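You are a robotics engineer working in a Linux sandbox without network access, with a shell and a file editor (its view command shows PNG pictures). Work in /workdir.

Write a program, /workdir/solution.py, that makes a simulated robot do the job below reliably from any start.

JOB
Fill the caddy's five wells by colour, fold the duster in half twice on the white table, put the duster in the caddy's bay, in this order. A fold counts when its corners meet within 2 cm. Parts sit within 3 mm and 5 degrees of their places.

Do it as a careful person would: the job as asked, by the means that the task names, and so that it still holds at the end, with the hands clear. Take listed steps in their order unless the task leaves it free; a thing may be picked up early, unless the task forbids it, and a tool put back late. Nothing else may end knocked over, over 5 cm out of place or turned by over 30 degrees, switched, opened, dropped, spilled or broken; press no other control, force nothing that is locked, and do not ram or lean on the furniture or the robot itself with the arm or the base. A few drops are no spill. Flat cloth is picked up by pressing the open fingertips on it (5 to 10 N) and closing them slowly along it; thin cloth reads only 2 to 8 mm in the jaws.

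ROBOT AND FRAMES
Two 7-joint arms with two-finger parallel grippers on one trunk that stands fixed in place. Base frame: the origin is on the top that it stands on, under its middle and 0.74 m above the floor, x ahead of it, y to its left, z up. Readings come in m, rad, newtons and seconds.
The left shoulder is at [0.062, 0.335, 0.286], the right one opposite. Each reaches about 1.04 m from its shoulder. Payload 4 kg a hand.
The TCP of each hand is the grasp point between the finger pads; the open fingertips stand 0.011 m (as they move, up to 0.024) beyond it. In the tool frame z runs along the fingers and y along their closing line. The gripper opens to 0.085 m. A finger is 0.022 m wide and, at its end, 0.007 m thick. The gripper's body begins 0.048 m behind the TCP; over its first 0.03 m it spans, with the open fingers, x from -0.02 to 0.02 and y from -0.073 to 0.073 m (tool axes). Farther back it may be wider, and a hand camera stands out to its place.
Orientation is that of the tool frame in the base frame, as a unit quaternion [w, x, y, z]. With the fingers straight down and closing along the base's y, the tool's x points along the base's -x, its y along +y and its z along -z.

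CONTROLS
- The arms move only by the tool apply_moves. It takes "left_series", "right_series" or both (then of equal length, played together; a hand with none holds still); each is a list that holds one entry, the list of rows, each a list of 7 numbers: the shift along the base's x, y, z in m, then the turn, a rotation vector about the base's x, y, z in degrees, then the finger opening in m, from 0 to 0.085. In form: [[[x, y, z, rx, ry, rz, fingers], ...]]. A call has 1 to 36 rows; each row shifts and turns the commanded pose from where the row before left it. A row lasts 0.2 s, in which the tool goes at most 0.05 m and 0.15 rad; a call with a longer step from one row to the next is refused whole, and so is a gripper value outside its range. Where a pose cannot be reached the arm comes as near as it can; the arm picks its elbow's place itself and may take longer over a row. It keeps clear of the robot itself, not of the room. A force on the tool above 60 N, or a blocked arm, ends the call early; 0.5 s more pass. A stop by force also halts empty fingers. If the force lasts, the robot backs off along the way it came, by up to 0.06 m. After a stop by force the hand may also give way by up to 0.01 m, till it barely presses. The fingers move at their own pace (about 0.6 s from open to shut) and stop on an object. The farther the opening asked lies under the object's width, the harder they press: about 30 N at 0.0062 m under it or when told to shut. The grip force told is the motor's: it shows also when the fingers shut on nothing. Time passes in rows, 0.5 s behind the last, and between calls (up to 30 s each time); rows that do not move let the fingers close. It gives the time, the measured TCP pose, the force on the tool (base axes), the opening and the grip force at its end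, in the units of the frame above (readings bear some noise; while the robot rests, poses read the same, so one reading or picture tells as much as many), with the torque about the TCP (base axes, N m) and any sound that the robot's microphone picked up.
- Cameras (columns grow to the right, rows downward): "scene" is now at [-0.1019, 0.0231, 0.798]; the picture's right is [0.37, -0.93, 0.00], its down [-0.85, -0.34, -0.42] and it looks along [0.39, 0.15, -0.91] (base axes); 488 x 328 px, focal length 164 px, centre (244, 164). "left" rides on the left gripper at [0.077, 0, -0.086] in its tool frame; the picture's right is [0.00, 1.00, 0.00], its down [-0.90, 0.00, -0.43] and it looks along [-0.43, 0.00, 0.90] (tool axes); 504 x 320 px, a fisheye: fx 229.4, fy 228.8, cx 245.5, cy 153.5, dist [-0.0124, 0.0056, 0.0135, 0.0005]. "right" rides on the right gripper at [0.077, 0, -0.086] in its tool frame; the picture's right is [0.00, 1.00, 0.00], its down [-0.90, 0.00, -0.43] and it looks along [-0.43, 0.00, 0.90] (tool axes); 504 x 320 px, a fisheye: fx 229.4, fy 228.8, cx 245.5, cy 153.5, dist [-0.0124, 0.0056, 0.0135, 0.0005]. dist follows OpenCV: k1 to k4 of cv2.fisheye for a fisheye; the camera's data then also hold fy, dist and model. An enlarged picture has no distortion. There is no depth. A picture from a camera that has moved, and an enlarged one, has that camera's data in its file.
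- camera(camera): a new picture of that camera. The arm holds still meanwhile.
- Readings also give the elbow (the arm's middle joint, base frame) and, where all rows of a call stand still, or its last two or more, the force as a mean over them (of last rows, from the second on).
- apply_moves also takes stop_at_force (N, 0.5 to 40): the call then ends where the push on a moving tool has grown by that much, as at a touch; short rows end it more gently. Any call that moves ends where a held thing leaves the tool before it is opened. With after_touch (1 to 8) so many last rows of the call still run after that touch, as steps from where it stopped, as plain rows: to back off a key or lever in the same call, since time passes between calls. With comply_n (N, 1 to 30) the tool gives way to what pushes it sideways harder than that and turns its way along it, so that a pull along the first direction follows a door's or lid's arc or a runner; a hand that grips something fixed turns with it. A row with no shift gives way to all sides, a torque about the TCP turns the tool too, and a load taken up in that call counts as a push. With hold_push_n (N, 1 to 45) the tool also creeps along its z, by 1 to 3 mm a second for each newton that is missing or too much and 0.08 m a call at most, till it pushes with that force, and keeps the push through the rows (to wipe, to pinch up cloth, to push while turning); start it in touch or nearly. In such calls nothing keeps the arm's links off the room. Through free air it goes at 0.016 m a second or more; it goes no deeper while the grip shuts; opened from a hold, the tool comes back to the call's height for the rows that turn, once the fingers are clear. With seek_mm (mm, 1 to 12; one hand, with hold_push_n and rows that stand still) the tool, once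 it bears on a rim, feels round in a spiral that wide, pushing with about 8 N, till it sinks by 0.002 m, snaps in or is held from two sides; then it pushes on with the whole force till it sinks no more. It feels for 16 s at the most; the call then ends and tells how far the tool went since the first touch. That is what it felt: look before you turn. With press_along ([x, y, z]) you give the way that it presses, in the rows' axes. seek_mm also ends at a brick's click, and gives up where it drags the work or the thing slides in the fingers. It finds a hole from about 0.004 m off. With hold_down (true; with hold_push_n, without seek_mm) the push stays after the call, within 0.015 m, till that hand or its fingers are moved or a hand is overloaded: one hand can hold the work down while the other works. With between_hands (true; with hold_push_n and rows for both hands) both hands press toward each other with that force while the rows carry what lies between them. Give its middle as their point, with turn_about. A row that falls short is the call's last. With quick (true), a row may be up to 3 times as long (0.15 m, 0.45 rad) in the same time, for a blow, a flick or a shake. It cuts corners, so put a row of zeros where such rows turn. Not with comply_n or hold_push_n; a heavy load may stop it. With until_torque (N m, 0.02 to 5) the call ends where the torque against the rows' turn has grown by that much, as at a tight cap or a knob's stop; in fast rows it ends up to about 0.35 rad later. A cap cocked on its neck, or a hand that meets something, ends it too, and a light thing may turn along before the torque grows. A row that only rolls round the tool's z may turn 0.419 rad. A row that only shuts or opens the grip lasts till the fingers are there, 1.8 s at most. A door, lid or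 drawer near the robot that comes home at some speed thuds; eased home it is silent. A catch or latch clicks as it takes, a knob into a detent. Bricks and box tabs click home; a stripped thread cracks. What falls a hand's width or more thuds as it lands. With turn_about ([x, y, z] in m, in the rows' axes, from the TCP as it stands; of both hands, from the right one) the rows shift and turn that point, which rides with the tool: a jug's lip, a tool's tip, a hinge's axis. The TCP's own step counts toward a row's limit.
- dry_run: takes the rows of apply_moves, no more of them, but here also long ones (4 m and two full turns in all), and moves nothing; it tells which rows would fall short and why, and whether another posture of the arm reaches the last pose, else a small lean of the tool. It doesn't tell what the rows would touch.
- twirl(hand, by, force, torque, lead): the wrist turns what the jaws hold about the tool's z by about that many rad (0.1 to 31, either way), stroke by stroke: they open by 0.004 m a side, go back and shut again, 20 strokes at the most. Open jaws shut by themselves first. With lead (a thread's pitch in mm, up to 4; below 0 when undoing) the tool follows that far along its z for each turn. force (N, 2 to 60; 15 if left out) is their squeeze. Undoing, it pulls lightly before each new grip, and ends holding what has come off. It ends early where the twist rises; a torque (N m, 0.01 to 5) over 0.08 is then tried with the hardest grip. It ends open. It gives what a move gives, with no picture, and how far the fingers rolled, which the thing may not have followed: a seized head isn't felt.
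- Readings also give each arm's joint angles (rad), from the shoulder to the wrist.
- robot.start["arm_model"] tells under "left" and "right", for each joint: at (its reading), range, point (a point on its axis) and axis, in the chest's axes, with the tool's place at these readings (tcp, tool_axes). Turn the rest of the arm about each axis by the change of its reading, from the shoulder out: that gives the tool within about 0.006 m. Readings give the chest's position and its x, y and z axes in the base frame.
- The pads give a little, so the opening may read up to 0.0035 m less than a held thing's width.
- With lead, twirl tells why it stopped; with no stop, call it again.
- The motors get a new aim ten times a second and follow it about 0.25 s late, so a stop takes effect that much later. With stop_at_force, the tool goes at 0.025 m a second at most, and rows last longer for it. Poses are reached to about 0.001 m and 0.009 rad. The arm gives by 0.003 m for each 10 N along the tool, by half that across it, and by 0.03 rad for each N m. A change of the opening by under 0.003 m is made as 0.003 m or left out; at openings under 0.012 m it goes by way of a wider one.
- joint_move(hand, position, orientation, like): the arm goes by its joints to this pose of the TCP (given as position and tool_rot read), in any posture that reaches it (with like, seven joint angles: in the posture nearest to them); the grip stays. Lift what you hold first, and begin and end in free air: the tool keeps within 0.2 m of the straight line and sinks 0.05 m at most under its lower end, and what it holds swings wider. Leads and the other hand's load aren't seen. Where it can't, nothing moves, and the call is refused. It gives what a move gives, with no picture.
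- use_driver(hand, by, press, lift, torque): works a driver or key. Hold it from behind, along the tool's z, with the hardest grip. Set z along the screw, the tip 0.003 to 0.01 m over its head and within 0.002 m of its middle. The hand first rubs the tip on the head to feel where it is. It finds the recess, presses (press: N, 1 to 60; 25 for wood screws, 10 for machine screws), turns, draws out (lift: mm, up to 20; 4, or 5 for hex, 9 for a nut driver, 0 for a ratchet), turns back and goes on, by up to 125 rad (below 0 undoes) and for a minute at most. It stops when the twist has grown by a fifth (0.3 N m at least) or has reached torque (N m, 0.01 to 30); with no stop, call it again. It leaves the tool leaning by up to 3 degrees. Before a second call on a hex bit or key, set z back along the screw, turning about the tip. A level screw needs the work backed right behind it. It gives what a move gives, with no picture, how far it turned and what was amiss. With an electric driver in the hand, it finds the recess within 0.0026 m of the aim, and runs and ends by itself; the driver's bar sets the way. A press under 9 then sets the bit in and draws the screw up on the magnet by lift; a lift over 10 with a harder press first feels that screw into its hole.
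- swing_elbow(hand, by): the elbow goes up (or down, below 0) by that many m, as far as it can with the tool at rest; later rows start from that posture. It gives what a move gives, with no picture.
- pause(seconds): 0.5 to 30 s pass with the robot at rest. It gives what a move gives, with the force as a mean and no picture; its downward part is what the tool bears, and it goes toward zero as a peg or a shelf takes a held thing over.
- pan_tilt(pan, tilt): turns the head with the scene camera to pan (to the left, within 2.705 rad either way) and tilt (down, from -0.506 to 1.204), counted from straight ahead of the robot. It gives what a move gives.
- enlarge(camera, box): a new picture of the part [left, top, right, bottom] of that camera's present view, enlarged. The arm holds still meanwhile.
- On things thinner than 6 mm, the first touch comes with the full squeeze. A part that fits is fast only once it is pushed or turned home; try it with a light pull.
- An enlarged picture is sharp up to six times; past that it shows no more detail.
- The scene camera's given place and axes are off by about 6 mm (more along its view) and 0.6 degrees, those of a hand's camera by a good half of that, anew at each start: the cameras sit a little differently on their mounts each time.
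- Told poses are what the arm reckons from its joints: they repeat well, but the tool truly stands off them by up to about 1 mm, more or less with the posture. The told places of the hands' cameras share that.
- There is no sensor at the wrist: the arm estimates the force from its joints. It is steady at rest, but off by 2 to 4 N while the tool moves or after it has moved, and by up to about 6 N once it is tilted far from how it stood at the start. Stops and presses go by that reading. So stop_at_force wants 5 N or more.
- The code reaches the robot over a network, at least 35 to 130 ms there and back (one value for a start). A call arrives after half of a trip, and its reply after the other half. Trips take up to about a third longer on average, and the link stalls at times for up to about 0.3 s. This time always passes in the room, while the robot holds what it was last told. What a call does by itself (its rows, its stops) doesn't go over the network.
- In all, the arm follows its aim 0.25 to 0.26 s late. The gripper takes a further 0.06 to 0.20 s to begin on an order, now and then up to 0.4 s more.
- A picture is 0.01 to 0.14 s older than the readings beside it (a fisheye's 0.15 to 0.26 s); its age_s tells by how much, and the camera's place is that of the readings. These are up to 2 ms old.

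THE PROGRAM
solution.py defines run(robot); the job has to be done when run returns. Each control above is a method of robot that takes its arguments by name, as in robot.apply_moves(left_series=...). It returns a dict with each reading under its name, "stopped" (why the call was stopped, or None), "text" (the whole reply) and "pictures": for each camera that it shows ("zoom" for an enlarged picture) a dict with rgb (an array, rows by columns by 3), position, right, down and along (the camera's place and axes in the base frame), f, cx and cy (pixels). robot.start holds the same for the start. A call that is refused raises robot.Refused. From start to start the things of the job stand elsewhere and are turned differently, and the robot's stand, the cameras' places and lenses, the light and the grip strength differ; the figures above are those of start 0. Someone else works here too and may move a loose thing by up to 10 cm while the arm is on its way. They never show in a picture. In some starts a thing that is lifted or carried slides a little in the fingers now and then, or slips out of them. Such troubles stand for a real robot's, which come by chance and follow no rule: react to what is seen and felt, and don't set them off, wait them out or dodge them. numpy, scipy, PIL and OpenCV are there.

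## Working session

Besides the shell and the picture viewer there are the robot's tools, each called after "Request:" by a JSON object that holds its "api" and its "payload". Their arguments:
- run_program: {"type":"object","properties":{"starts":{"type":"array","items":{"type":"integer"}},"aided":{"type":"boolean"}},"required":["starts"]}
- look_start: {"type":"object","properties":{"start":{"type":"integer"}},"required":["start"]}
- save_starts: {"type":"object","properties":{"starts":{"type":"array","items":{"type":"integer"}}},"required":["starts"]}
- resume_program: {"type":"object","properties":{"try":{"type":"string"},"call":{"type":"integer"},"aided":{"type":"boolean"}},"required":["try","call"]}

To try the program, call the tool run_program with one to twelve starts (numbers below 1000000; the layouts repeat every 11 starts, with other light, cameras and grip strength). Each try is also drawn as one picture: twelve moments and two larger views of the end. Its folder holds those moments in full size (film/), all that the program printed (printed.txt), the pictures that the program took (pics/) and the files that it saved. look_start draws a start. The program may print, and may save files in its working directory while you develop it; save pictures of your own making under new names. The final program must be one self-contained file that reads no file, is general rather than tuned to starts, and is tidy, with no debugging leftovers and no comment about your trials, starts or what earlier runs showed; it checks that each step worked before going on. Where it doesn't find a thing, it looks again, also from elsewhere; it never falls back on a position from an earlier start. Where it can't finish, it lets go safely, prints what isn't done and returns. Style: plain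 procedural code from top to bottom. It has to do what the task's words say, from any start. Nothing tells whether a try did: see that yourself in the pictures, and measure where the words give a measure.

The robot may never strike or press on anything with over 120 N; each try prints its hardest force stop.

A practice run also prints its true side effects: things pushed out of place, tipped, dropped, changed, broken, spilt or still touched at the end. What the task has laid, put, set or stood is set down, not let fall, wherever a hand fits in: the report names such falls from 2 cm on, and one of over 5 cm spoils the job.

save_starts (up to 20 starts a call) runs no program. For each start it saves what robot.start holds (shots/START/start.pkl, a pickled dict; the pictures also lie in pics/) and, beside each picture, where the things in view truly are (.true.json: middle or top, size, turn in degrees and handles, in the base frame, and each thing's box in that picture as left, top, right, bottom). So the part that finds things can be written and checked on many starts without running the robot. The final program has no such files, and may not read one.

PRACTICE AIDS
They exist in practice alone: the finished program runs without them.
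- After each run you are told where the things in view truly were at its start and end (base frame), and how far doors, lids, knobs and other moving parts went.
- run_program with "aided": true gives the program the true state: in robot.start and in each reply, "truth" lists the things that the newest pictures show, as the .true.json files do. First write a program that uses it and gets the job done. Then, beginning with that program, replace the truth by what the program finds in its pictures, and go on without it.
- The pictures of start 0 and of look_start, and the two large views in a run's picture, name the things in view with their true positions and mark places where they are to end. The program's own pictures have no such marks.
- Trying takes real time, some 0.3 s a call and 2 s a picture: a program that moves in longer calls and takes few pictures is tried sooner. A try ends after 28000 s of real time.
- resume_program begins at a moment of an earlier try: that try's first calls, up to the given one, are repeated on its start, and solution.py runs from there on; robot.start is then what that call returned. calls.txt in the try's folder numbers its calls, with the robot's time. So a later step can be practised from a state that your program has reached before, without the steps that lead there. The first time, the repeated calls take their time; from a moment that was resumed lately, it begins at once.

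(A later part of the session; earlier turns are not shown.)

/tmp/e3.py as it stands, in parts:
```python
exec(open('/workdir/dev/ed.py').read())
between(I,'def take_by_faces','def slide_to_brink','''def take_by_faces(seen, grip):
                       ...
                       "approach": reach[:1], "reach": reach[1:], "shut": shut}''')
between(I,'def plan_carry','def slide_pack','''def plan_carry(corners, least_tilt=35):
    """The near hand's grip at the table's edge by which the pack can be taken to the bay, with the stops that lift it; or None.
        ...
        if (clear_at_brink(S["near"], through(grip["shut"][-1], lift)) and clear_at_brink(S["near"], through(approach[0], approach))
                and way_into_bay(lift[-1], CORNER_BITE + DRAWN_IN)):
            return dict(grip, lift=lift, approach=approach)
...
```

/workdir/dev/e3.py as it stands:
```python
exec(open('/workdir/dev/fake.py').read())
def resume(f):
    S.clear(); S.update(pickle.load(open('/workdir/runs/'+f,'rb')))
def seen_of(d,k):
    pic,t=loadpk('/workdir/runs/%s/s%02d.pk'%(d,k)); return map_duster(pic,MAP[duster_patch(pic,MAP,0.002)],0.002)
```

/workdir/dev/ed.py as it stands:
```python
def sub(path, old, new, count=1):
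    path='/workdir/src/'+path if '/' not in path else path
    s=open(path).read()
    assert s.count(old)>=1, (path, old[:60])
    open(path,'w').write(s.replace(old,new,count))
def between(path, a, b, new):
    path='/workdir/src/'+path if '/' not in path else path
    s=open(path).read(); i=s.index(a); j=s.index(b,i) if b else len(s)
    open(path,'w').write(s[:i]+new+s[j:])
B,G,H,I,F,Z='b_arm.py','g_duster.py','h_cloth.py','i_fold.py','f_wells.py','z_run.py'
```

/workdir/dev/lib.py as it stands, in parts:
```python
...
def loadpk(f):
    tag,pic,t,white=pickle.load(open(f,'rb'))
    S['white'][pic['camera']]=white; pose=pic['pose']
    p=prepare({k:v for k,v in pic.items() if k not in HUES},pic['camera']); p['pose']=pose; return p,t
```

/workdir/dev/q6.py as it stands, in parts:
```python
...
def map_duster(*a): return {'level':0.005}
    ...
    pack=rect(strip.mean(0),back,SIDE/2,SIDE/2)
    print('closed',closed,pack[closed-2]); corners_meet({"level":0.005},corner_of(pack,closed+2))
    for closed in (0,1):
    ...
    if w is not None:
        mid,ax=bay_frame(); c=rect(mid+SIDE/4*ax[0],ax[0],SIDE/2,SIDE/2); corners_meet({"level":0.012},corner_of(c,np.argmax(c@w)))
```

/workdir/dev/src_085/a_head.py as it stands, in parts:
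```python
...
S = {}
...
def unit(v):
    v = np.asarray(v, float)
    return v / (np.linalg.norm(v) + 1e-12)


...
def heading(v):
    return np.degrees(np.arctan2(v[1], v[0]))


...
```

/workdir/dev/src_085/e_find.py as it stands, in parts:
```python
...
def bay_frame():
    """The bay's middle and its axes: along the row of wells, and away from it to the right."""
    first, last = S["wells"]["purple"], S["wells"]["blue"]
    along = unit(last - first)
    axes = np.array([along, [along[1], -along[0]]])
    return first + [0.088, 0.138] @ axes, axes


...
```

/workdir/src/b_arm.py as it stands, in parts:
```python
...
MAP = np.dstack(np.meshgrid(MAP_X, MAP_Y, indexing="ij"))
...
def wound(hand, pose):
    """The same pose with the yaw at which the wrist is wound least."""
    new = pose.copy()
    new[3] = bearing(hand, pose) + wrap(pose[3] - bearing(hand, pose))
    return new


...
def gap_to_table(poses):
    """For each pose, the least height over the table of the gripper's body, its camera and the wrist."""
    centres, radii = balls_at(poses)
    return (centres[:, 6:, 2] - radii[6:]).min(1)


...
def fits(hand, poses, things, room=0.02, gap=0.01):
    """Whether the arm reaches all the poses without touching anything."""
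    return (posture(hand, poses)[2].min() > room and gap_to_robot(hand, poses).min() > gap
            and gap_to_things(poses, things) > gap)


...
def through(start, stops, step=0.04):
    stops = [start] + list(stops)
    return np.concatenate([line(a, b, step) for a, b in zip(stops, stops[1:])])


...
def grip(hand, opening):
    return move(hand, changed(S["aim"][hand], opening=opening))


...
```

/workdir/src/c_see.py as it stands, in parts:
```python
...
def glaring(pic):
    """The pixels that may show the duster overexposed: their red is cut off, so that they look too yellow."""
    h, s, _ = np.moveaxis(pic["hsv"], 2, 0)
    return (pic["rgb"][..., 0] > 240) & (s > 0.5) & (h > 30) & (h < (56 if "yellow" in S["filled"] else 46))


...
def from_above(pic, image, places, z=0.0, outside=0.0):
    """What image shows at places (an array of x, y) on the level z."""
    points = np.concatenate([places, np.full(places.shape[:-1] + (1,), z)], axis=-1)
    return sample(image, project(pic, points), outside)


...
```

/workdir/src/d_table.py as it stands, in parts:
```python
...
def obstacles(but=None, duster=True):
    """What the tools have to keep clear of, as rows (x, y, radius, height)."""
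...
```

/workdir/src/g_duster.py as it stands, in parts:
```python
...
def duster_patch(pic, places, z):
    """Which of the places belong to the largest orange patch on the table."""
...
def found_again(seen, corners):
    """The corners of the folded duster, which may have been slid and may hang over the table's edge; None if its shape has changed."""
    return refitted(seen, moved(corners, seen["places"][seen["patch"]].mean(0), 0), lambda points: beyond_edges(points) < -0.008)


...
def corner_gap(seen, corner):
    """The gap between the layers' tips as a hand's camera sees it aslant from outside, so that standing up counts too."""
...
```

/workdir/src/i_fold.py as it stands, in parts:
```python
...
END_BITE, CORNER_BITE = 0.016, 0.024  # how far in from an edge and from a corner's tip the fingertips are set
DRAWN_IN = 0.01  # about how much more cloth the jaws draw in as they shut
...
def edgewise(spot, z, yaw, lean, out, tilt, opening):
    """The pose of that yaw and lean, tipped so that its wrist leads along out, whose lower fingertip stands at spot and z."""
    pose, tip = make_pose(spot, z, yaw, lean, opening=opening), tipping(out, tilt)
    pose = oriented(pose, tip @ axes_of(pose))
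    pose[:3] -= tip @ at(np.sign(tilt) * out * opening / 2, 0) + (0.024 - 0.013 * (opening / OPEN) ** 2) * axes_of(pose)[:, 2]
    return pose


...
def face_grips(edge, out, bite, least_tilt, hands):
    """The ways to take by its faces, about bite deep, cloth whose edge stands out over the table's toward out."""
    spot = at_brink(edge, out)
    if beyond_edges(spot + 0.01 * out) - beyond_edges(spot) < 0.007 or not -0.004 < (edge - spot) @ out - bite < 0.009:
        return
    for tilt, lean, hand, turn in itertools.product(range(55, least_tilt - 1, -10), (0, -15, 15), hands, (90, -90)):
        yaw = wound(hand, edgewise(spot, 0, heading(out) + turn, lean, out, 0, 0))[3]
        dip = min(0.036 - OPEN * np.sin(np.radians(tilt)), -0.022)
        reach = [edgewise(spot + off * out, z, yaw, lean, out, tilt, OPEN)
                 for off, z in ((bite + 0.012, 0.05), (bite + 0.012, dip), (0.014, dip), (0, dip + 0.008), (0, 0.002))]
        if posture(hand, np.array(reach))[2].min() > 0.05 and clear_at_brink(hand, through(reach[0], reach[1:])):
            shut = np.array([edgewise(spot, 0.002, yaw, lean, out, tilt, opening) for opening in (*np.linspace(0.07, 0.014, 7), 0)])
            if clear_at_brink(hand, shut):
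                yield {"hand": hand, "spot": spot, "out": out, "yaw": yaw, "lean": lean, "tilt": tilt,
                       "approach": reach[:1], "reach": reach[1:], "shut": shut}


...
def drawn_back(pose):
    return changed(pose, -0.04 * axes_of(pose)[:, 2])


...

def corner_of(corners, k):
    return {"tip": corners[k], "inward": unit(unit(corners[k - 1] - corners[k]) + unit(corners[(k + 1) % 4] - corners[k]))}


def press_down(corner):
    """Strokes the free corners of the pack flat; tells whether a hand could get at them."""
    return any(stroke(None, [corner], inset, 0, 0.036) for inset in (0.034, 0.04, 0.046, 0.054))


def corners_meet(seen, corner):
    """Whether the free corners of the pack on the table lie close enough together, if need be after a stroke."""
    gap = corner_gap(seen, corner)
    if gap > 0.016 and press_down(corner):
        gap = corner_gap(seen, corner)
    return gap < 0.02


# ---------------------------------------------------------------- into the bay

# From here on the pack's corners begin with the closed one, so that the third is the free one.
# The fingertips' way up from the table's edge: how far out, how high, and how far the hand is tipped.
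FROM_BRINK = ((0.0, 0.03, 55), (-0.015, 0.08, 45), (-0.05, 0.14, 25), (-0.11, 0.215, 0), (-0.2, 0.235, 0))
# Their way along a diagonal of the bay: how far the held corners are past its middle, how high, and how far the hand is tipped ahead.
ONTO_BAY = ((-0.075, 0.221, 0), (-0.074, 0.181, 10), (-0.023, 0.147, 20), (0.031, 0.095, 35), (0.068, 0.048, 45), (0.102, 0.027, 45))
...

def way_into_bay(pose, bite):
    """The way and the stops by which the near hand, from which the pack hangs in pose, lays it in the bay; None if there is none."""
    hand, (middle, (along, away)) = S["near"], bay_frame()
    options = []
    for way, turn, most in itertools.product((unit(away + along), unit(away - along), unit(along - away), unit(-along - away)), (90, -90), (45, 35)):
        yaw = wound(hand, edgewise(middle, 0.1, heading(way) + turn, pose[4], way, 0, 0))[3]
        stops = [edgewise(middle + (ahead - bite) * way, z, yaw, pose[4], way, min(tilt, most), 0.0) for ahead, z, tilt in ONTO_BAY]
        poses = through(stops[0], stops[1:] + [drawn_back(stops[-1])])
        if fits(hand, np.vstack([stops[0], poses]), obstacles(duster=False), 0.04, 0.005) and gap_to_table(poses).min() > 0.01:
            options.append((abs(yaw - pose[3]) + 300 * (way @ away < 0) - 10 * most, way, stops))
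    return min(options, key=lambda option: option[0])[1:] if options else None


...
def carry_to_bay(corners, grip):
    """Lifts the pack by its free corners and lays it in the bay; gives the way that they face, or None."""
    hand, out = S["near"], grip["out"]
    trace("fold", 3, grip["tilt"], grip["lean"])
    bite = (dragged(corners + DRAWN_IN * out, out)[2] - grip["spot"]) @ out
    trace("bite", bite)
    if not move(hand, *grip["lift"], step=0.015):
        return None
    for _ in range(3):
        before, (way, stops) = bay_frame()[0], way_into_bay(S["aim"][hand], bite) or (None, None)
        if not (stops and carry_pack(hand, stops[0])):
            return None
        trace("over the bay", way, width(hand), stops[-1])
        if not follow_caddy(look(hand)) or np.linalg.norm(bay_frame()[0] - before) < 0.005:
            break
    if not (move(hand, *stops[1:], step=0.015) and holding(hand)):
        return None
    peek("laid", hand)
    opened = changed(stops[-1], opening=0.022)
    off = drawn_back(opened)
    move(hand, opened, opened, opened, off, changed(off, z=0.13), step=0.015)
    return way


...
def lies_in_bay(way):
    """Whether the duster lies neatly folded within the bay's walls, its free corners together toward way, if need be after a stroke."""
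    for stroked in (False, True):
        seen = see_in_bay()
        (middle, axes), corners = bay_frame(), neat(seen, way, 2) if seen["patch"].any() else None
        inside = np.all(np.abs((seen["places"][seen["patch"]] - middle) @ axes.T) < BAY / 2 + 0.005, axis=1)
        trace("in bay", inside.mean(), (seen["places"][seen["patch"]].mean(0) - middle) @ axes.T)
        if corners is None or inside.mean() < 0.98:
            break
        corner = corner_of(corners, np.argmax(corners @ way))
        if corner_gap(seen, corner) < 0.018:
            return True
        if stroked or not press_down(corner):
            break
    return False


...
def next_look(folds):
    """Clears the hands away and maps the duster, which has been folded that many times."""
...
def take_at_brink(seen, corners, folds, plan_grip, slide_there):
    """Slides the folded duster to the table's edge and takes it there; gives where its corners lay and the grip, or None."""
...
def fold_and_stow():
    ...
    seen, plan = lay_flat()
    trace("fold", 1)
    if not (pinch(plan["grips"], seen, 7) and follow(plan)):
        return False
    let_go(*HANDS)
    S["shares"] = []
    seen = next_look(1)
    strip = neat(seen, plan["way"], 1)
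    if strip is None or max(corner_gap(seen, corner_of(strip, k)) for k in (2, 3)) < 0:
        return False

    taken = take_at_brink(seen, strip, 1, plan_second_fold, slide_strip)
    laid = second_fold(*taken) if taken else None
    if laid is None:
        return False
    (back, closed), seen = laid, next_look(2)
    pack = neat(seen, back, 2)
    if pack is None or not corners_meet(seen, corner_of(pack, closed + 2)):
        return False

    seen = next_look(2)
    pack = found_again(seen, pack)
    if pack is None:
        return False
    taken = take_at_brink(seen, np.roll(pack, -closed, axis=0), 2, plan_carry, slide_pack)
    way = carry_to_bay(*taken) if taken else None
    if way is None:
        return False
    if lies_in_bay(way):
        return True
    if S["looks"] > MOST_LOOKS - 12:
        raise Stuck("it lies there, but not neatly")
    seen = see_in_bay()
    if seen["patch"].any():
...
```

View /workdir/pics/m.png

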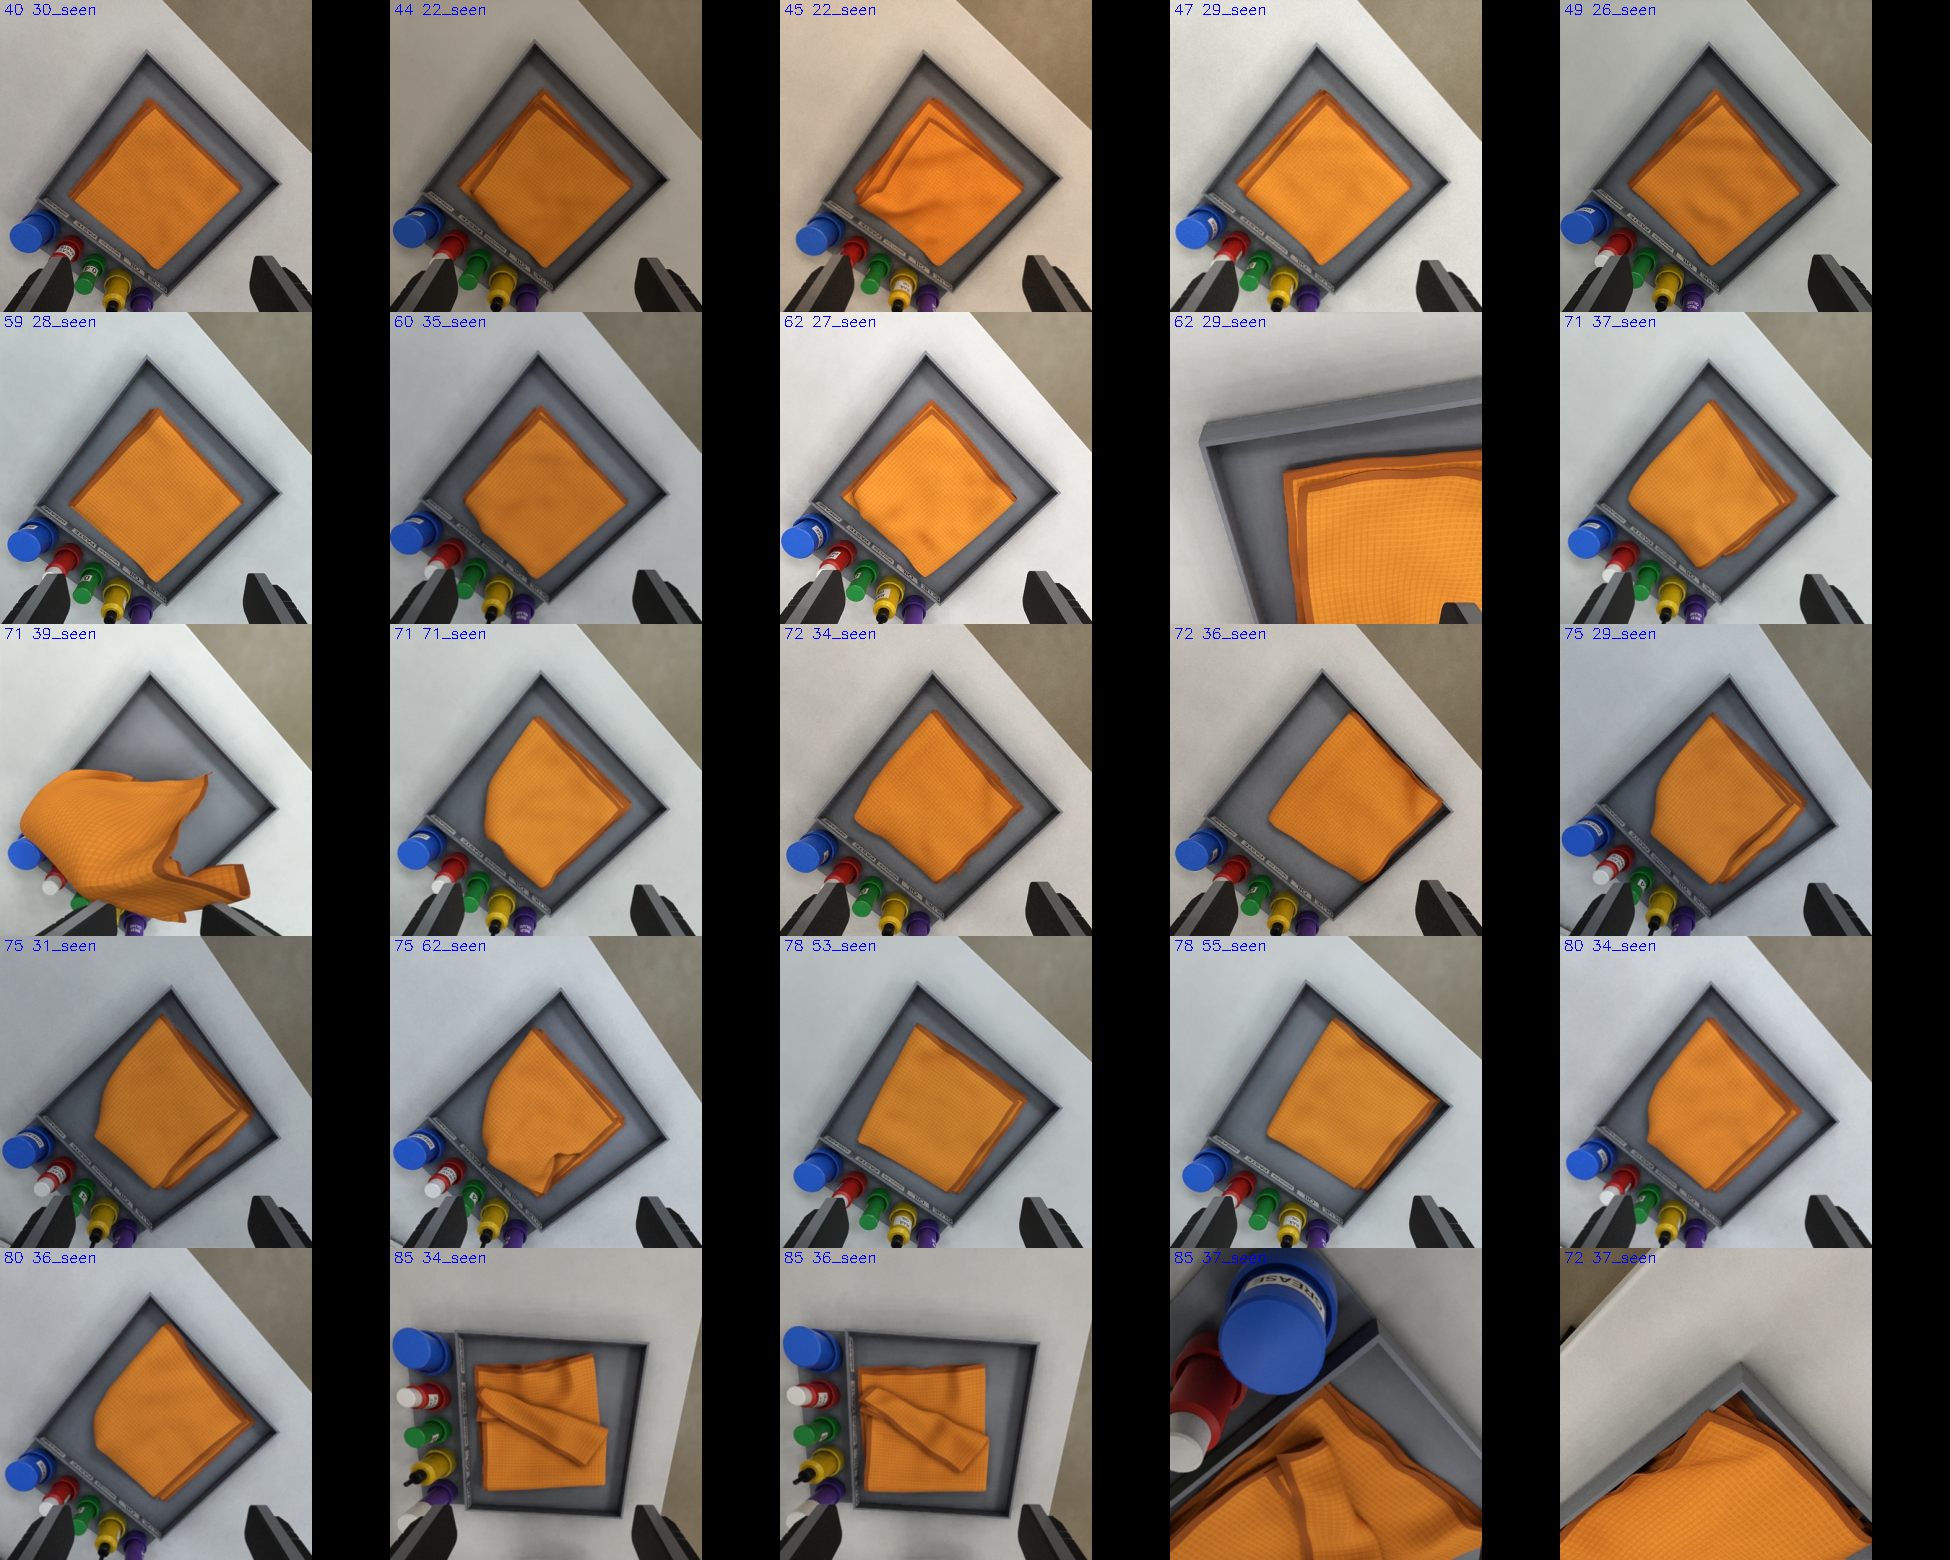

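```bash
cd /workdir && cat > /tmp/e4.py <<'E'
exec(open('/workdir/dev/ed.py').read())
between(I,'def way_into_bay','def plan_carry','''def way_into_bay(pose, bite, turn):
    """The way and the stops by which the near hand, from which the pack hangs in pose, lays it in the bay; None if there is none.

    The hand stays turned to its way as it was at the table's edge, so that the same side of the pack comes to lie below.
    """
    hand, (middle, (along, away)) = S["near"], bay_frame()
    options = []
    for way, most in itertools.product((unit(away + along), unit(away - along), unit(along - away), unit(-along - away)), (45, 35)):
        yaw = wound(hand, edgewise(middle, 0.1, heading(way) + turn, pose[4], way, 0, 0))[3]
        stops = [edgewise(middle + (ahead - bite) * way, z, yaw, pose[4], way, min(tilt, most), 0.0) for ahead, z, tilt in ONTO_BAY]
        poses = through(stops[0], stops[1:] + [drawn_back(stops[-1])])
        if fits(hand, np.vstack([stops[0], poses]), obstacles(duster=False), 0.04, 0.005) and gap_to_table(poses).min() > 0.01:
            options.append((abs(yaw - pose[3]) + 300 * (way @ away < 0) - 10 * most, way, stops))
    return min(options, key=lambda option: option[0])[1:] if options else None


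''')
sub(I,'way_into_bay(lift[-1], CORNER_BITE + DRAWN_IN)','way_into_bay(lift[-1], CORNER_BITE + DRAWN_IN, grip["turn"])')
sub(I,'way_into_bay(S["aim"][hand], bite)','way_into_bay(S["aim"][hand], bite, grip["turn"])')
sub(I,'"yaw": yaw, "lean": lean,','"turn": turn, "yaw": yaw, "lean": lean,')
between(I,'def corners_meet','# ---------------------------------------------------------------- into the bay','''def well_folded(seen, pack):
    """The pack's corners as they then lie, if its free ones lie close enough together, if need be after a stroke; else None."""
    for stroked in (False, True):
        gap = corner_gap(seen, corner_of(pack, 2))
        if gap > 0.02 and (stroked or gap > 0.03 or not press_down(corner_of(pack, 2))):
            return seen, None
        seen = next_look(2)
        pack = found_again(seen, pack)
        if pack is None or gap <= 0.02:
            break
    return seen, pack


''')
sub(I,'''    if pack is None or not corners_meet(seen, corner_of(pack, closed + 2)):
        return False

    seen = next_look(2)
    pack = found_again(seen, pack)
    if pack is None:
        return False
    taken = take_at_brink(seen, np.roll(pack, -closed, axis=0), 2, plan_carry, slide_pack)
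''','''    if pack is not None:
        seen, pack = well_folded(seen, np.roll(pack, -closed, axis=0))
    if pack is None:
        return False

    taken = take_at_brink(seen, pack, 2, plan_carry, slide_pack)
''')
sub(I,'''"""The pack's corners as they then lie, if its free ones lie close enough together, if need be after a stroke; else None."""''',
'''"""Checks that the pack's free corners lie together, if need be after a stroke; gives a new view and its corners there, or None for them."""''')
sub(I,'''# From here on the pack's corners begin with the closed one, so that the third is the free one.
''','')
sub(I,'''def corner_of(corners, k):
''','''# From here on the pack's corners begin with the closed one, so that the third is the free one.
def corner_of(corners, k):
''')
sub(I,'''        if corner_gap(seen, corner) < 0.018:
            return True
        if stroked or not press_down(corner):''','''        gap = corner_gap(seen, corner)
        if gap < (0.017 if stroked else 0.02):
            return True
        if stroked or gap > 0.03 or not press_down(corner):''')
sub(I,'for k in (2, 3)) < 0:','for k in (2, 3)) > 0.02:')
sub('/workdir/dev/q6.py','''; corners_meet({"level":0.005},corner_of(pack,closed+2))''','')
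sub('/workdir/dev/q6.py','''corners_meet({"level":0.012},corner_of(c,np.argmax(c@w)))''','''corner_gap({"level":0.012},corner_of(c,np.argmax(c@w))); print(press_down(corner_of(c,np.argmax(c@w))))''')
E
python3 /tmp/e4.py; python3 dev/q6.py 083_start52 083_start46 083_start44 083_start45 085_start75 085_start70 2>&1 | cut -c1-200 | grep -v -e "^{" -e iron -e taken -e bite -e "fold 2" -e "no plan"; cat > dev/l6.py <<'E'
exec(open('/workdir/dev/e3.py').read())
import re
for d in sorted(glob.glob('runs/08[345]_start*')):
    L=open(d+'/log.txt').read().split('\n')
    for i,l in enumerate(L):
        if 'in bay' in l or 'round 2' in l:
            t=[x for x in L[max(0,i-3):i] if 'TRUE' in x][-1]; k=int(re.search(r'TRUE (\d+)',t)[1]); n=int(t[1:].split()[0])
            resume(d[5:]+'/at%d.pkl'%n); pic,_=loadpk(d+'/s%02d.pk'%k); z=0.012 if 'in bay' in l else 0.008
            seen=map_duster(pic,MAP[duster_patch(pic,MAP,z)],z)
            red,green,_=np.moveaxis(pic['balanced'],2,0); red=np.where(glaring(pic),green/0.6,red)
            red,green=(from_above(pic,im,seen['places'],z)+0.002 for im in (red,green))
            tint=ndimage.gaussian_filter(green/red,0.6); hem=seen['patch']&(tint<np.median(tint[seen['patch']])-0.06)
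            deep=ndimage.distance_transform_edt(seen['patch'])
            print(d[14:],k,'bay' if z>0.01 else 'tab',t.split('dist')[1].split(',')[-1].strip(' ]'),[int((hem&(deep>a)).sum()) for a in (22,30)],end=' | ')
E
python3 dev/l6.py
```

```text
083_start52 0.6075000000000004 True [ 0.078 -0.573]
    plan 0.5690058464734096 -90.0 [ 0. -1.] [0.358 0.265] {'right': array([90.,  0.,  0.]), 'left': array([90.,  0.,  0.])}
 fold1 12 0.4
    slide left [  0.43    0.125   0.02  -16.377   0.      0.      0.07 ] [  0.43    0.317   0.02  -16.377   0.      0.      0.07 ] [0.43  0.317]
 slide True 0.3
 fold2 left [[0.417, 0.476, 0.035, -0.0, 0.0, -55.0, 0.0], [0.417, 0.317, 0.165, -0.0, 0.0, 0.0, 0.0], [0.417, 0.159, 0.035, -0.0, 0.0, 55.0, 0.0]] 0.1
    second left [0.418 0.456] [0. 1.] 55 0 55
closed 0 [0.353 0.163]
    slide left [  0.43   0.24   0.02 -31.96   0.     0.     0.07] [  0.09  -0.14   0.02 -76.96   0.     0.     0.07] [ 0.09 -0.14]
 slide True 1.2
    slide left [ 0.098 -0.14   0.02  -2.381 20.     0.     0.07 ] [-0.003 -0.18   0.02  -2.381 20.     0.     0.07 ] [-0.011 -0.18 ]
 again [[0.098, -0.18], [-0.011, -0.071], [-0.12, -0.18], [-0.011, -0.289]] 0.024 0.2
[ -0.081  -0.18    0.043  90.      0.    -55.      0.085] [ 0.104 -0.18   0.259 90.     0.     0.     0.   ]
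take True
    fold 3 55 0
    over the bay [ 0.705 -0.709] 0.0035 [   0.136   -0.631    0.047 -135.179    0.     -35.       0.   ]
[ 0.705 -0.709] 1.1
    slide left [ 0.43  0.24  0.02 13.04  0.    0.    0.07] [   0.09   -0.14    0.02 -121.96    0.      0.      0.07] [ 0.09 -0.14]
 slide True 2.3
    slide left [ 0.098 -0.14   0.02  -2.381 20.     0.     0.07 ] [-0.003 -0.18   0.02  -2.381 20.     0.     0.07 ] [-0.011 -0.18 ]
 again [[0.098, -0.18], [-0.011, -0.071], [-0.12, -0.18], [-0.011, -0.289]] 0.024 0.2
[ -0.081  -0.18    0.043  90.     -0.    -55.      0.085] [ 0.104 -0.18   0.259 90.     0.     0.     0.   ]
take True
    fold 3 55 0
    over the bay [ 0.705 -0.709] 0.0035 [   0.136   -0.631    0.047 -135.179    0.     -35.       0.   ]
[ 0.705 -0.709] 1.1
    gap 0.02 right 180 [ 0.155 -0.651] [-0.705  0.709]
True
083_start46 0.6000000000000004 True [ 0.076 -0.579]
    plan 0.5699684923809107 -90.0 [ 0. -1.] [0.35  0.265] {'right': array([90.,  0.,  0.]), 'left': array([90.,  0.,  0.])}
 fold1 12 0.4
    slide left [  0.423   0.125   0.02  -16.678   0.      0.      0.07 ] [  0.422   0.317   0.02  -16.678   0.      0.      0.07 ] [0.422 0.317]
 slide True 0.3
 fold2 left [[0.404, 0.475, 0.034, 12.38, -8.537, -55.928, 0.0], [0.404, 0.317, 0.164, -0.0, -15.0, 0.0, 0.0], [0.404, 0.16, 0.034, -12.38, -8.537, 55.928, 0.0]] 0.1
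    second left [0.41  0.456] [0. 1.] 55 -15 55
closed 0 [0.345 0.163]
    slide left [  0.422   0.24    0.02  -32.448   0.      0.      0.07 ] [  0.09   -0.14    0.02  -77.448   0.      0.      0.07 ] [ 0.09 -0.14]
 slide True 1.2
    slide left [ 0.098 -0.14   0.02  -2.37  20.     0.     0.07 ] [-0.003 -0.18   0.02  -2.37  20.     0.     0.07 ] [-0.011 -0.18 ]
 again [[0.098, -0.18], [-0.011, -0.071], [-0.12, -0.18], [-0.011, -0.289]] 0.024 0.2
[ -0.081  -0.18    0.043  90.      0.    -55.      0.085] [ 0.104 -0.18   0.259 90.     0.     0.     0.   ]
take True
    fold 3 55 0
    over the bay [ 0.704 -0.71 ] 0.0035 [   0.134   -0.637    0.047 -135.222   -0.     -35.       0.   ]
[ 0.704 -0.71 ] 1.0
    slide left [ 0.422  0.24   0.02  12.552  0.     0.     0.07 ] [   0.09    -0.14     0.02  -122.448    0.       0.       0.07 ] [ 0.09 -0.14]
 slide True 2.2
    slide left [ 0.098 -0.14   0.02  -2.37  20.     0.     0.07 ] [-0.003 -0.18   0.02  -2.37  20.     0.     0.07 ] [-0.011 -0.18 ]
 again [[0.098, -0.18], [-0.011, -0.071], [-0.12, -0.18], [-0.011, -0.289]] 0.024 0.2
[ -0.081  -0.18    0.043  90.     -0.    -55.      0.085] [ 0.104 -0.18   0.259 90.     0.     0.     0.   ]
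take True
    fold 3 55 0
    over the bay [ 0.704 -0.71 ] 0.0035 [   0.134   -0.637    0.047 -135.222   -0.     -35.       0.   ]
[ 0.704 -0.71 ] 1.1
    gap 0.02 right 180 [ 0.153 -0.656] [-0.704  0.71 ]
True
083_start44 0.4400000000000003 False [0.272 0.524]
    plan 0.07173922560931023 0.0 [-1. -0.] [ 0.255 -0.   ] {'right': array([90., 10.,  0.]), 'left': array([-90.,  10.,   0.])}
    plan 0.11190481434092776 -90.0 [-1. -0.] [ 0.255 -0.   ] {'left': array([0., 0., 0.]), 'right': array([-0.,  0.,  0.])}
 fold1 6 0.3
    slide right [ 0.329  0.004  0.02  29.38  20.     0.     0.07 ] [ 0.324 -0.364  0.02  29.38  20.     0.     0.07 ] [ 0.318 -0.367]
 slide True 0.3
 fold2 right [[0.33, -0.526, 0.035, 0.0, -0.0, 55.0, 0.0], [0.33, -0.367, 0.165, 0.0, 0.0, 0.0, 0.0], [0.33, -0.209, 0.035, 0.0, 0.0, -55.0, 0.0]] 0.1
    second right [ 0.33  -0.506] [ 0. -1.] 55 0 55
closed 0 [ 0.395 -0.213]
    slide left [  0.318  -0.29    0.02  -47.156   0.      0.      0.07 ] [  0.365  -0.186   0.02  -80.156   0.      0.      0.07 ] [ 0.365 -0.186]
 slide True 0.3
[  0.426  -0.17    0.04  -67.271 -10.545 -45.993   0.085] [  0.251  -0.204   0.258 -78.    -15.      0.      0.   ]
take True
    fold 3 45 -15
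    over the bay [0.697 0.717] 0.0035 [  0.327   0.588   0.043 -33.484 -10.545 -45.993   0.   ]
[0.697 0.717] 0.6
    slide left [ 0.318 -0.29   0.02  -2.156  0.     0.     0.07 ] [   0.365   -0.186    0.02  -125.156    0.       0.       0.07 ] [ 0.365 -0.186]
 slide True 0.8
[  0.426  -0.17    0.04  -67.271 -10.545 -45.993   0.085] [  0.251  -0.204   0.258 -78.    -15.      0.      0.   ]
take True
    fold 3 45 -15
    over the bay [0.697 0.717] 0.0035 [  0.327   0.588   0.043 -33.484 -10.545 -45.993   0.   ]
[0.697 0.717] 0.6
    gap 0.02 left 180 [0.349 0.602] [-0.697 -0.717]
True
083_start45 0.4850000000000003 False [0.321 0.533]
    plan 0.07038616979211283 0.0 [-1. -0.] [ 0.3 -0. ] {'right': array([90.,  0.,  0.]), 'left': array([-90.,   0.,   0.])}
    plan 0.11043847043286234 -90.0 [-1. -0.] [ 0.3 -0. ] {'left': array([-0.,  0.,  0.]), 'right': array([-0.,  0.,  0.])}
 fold1 6 0.3
    slide left [  0.367  -0.      0.02  -56.673   0.      0.      0.07 ] [  0.363  -0.267   0.02  -56.673   0.      0.      0.07 ] [ 0.363 -0.267]
 slide True 0.2
 fold2 right [[0.375, -0.426, 0.035, 0.0, -0.0, 55.0, 0.0], [0.375, -0.267, 0.165, 0.0, 0.0, 0.0, 0.0], [0.375, -0.109, 0.035, 0.0, 0.0, -55.0, 0.0]] 0.1
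    second right [ 0.375 -0.406] [ 0. -1.] 55 0 55
closed 0 [ 0.44  -0.113]
    slide right [ 0.363 -0.19   0.02  32.86   0.     0.     0.07 ] [ 0.418 -0.191  0.02  12.86   0.     0.     0.07 ] [ 0.418 -0.191]
 slide True 0.5
[  0.474  -0.162   0.04  -54.271 -10.545 -45.993   0.085] [  0.312  -0.234   0.258 -65.    -15.      0.      0.   ]
take True
    fold 3 45 -15
    over the bay [0.704 0.71 ] 0.0035 [  0.376   0.598   0.043 -34.055 -10.545 -45.993   0.   ]
[0.704 0.71 ] 0.6
    slide right [ 0.363 -0.19   0.02  77.86   0.     0.     0.07 ] [  0.418  -0.191   0.02  -32.14    0.      0.      0.07 ] [ 0.418 -0.191]
 slide True 1.1
[  0.474  -0.162   0.04  -54.271 -10.545 -45.993   0.085] [  0.312  -0.234   0.258 -65.    -15.      0.      0.   ]
take True
    fold 3 45 -15
    over the bay [0.704 0.71 ] 0.0035 [  0.376   0.598   0.043 -34.055 -10.545 -45.993   0.   ]
[0.704 0.71 ] 0.6
    gap 0.02 left 180 [0.398 0.611] [-0.704 -0.71 ]
True
085_start75 0.4900000000000003 False [0.327 0.635]
    plan 0.07050360759019038 0.0 [-1. -0.] [ 0.305 -0.   ] {'right': array([90.,  0.,  0.]), 'left': array([-90.,   0.,   0.])}
    plan 0.11027761687951668 -90.0 [-1. -0.] [ 0.305 -0.   ] {'left': array([0., 0., 0.]), 'right': array([0., 0., 0.])}
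 fold1 6 0.3
    slide left [  0.372  -0.      0.02  -56.229   0.      0.      0.07 ] [  0.368  -0.267   0.02  -56.229   0.      0.      0.07 ] [ 0.368 -0.267]
 slide True 0.3
 fold2 right [[0.38, -0.426, 0.035, 0.0, 0.0, 55.0, 0.0], [0.38, -0.267, 0.165, 0.0, 0.0, 0.0, 0.0], [0.38, -0.109, 0.035, 0.0, 0.0, -55.0, 0.0]] 0.1
    second right [ 0.38  -0.406] [ 0. -1.] 55 0 55
closed 0 [ 0.445 -0.113]
    slide right [ 0.368 -0.19   0.02  32.562  0.     0.     0.07 ] [ 0.423 -0.191  0.02  12.562  0.     0.     0.07 ] [ 0.423 -0.191]
 slide True 0.5
[  0.479  -0.162   0.04  -54.271 -10.545 -45.993   0.085] [  0.317  -0.234   0.258 -65.    -15.      0.      0.   ]
take True
    fold 3 45 -15
    over the bay [0.705 0.709] 0.0035 [  0.38    0.697   0.046 -36.108 -12.24  -35.939   0.   ]
[0.705 0.709] 0.6
    slide right [ 0.368 -0.19   0.02  77.562  0.     0.     0.07 ] [  0.423  -0.191   0.02  -32.438   0.      0.      0.07 ] [ 0.423 -0.191]
 slide True 1.1
[  0.479  -0.162   0.04  -54.271 -10.545 -45.993   0.085] [  0.317  -0.234   0.258 -65.    -15.      0.      0.   ]
take True
    fold 3 45 -15
    over the bay [0.705 0.709] 0.0035 [  0.38    0.697   0.046 -36.108 -12.24  -35.939   0.   ]
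[0.705 0.709] 0.6
    gap 0.02 left 180 [0.404 0.713] [-0.705 -0.709]
True
085_start70 0.4850000000000003 False [0.325 0.585]
    plan 0.07038679974978501 0.0 [-1. -0.] [ 0.3 -0. ] {'right': array([90.,  0.,  0.]), 'left': array([-90.,   0.,   0.])}
    plan 0.11044060782947729 90.0 [-1. -0.] [ 0.3 -0. ] {'right': array([0., 0., 0.]), 'left': array([0., 0., 0.])}
 fold1 6 0.3
    slide left [  0.367  -0.      0.02  -56.687   0.      0.      0.07 ] [  0.363  -0.267   0.02  -56.687   0.      0.      0.07 ] [ 0.363 -0.267]
 slide True 0.2
 fold2 right [[0.375, -0.426, 0.035, 0.0, 0.0, 55.0, 0.0], [0.375, -0.267, 0.165, 0.0, 0.0, 0.0, 0.0], [0.375, -0.109, 0.035, 0.0, 0.0, -55.0, 0.0]] 0.1
    second right [ 0.375 -0.406] [ 0. -1.] 55 0 55
closed 0 [ 0.44  -0.113]
    slide right [ 0.363 -0.19   0.02  32.852  0.     0.     0.07 ] [ 0.418 -0.191  0.02  12.852  0.     0.     0.07 ] [ 0.418 -0.191]
 slide True 0.5
[  0.474  -0.162   0.04  -54.271 -10.545 -45.993   0.085] [  0.312  -0.234   0.258 -65.    -15.      0.      0.   ]
take True
    fold 3 45 -15
    over the bay [0.706 0.708] 0.0035 [  0.378   0.647   0.046 -36.168 -12.24  -35.939   0.   ]
[0.706 0.708] 0.5
    slide right [ 0.363 -0.19   0.02  77.852  0.     0.     0.07 ] [  0.418  -0.191   0.02  -32.148   0.      0.      0.07 ] [ 0.418 -0.191]
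 slide True 1.0
[  0.474  -0.162   0.04  -54.271 -10.545 -45.993   0.085] [  0.312  -0.234   0.258 -65.    -15.      0.      0.   ]
take True
    fold 3 45 -15
    over the bay [0.706 0.708] 0.0035 [  0.378   0.647   0.046 -36.168 -12.24  -35.939   0.   ]
[0.706 0.708] 0.5
    gap 0.02 left 180 [0.402 0.662] [-0.706 -0.708]
True
40 24 tab 10 [0, 0] | 40 25 tab 12 [0, 0] | 40 30 bay 11 [0, 0] | 44 16 tab 20 [264, 12] | 44 17 tab 24 [97, 0] | 44 22 bay 21 [0, 0] | 45 16 tab 13 [0, 0] | 45 17 tab 16 [0, 0] | 45 22 bay 24 [311, 114] | 47 23 tab 14 [0, 0] | 47 24 tab 23 [0, 0] | 47 29 bay 17 [0, 0] | 49 20 tab 15 [0, 0] | 49 21 tab 16 [0, 0] | 49 26 bay 14 [0, 0] | 52 26 tab 27 [0, 0] | 52 27 tab 28 [0, 0] | 52 28 tab 29 [0, 0] | 52 36 bay 26 [835, 597] | 55 31 tab 28 [20, 15] | 55 35 tab 28 [16, 12] | 55 36 tab 32 [46, 35] | 55 41 bay 26 [0, 0] | 58 25 tab 27 [0, 0] | 59 15 tab 12 [0, 0] | 59 22 tab 11 [0, 0] | 59 23 tab 21 [0, 0] | 59 28 bay 15 [0, 0] | 60 25 tab 13 [90, 0] | 60 29 tab 13 [91, 0] | 60 30 tab 19 [35, 0] | 60 35 bay 13 [0, 0] | 62 17 tab 11 [308, 67] | 62 21 tab 11 [311, 74] | 62 22 tab 19 [84, 0] | 62 27 bay 14 [0, 0] | 63 25 tab 14 [160, 0] | 63 32 tab 9 [21, 0] | 63 33 tab 15 [0, 0] | 63 34 tab 17 [0, 0] | 63 42 bay 32 [102, 101] | 64 36 tab 23 [0, 0] | 71 28 tab 24 [0, 0] | 71 31 tab 17 [0, 0] | 71 32 tab 25 [0, 0] | 71 37 bay 25 [0, 0] | 71 39 bay 201 [160, 3] | 71 63 tab 13 [0, 0] | 71 65 tab 13 [0, 0] | 71 66 tab 18 [0, 0] | 71 71 bay 18 [0, 0] | 72 25 tab 18 [39, 0] | 72 28 tab 10 [55, 0] | 72 29 tab 18 [61, 0] | 72 34 bay 20 [0, 0] | 72 36 bay 21 [22, 0] | 74 22 tab 25 [647, 443] | 74 57 tab 13 [0, 0] | 74 59 tab 13 [0, 0] | 74 60 tab 18 [0, 0] | 74 61 tab 19 [0, 0] | 74 69 bay 62 [537, 300] | 75 21 tab 13 [3, 0] | 75 23 tab 13 [4, 0] | 75 24 tab 13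 [0, 0] | 75 29 bay 24 [278, 0] | 75 31 bay 22 [328, 0] | 75 54 tab 15 [0, 0] | 75 56 tab 15 [0, 0] | 75 57 tab 14 [0, 0] | 75 62 bay 14 [83, 10] | 75 85 tab 27 [0, 0] | 77 20 tab 28 [392, 2] | 77 45 tab 32 [216, 101] | 77 71 tab 16 [0, 0] | 78 25 tab 26 [1906, 1390] | 78 45 tab 12 [0, 0] | 78 47 tab 12 [0, 0] | 78 48 tab 12 [0, 0] | 78 53 bay 13 [0, 0] | 78 55 bay 9 [0, 0] | 79 22 tab 15 [25, 0] | 80 26 tab 14 [0, 0] | 80 28 tab 14 [0, 0] | 80 29 tab 17 [0, 0] | 80 34 bay 20 [0, 0] | 80 36 bay 15 [0, 0] | 85 22 tab 8 [0, 0] | 85 24 tab 8 [0, 0] | 85 25 tab 9 [0, 0] | 85 26 tab 13 [0, 0] | 85 34 bay 67 [560, 494] | 85 36 bay 55 [403, 360] | 
```

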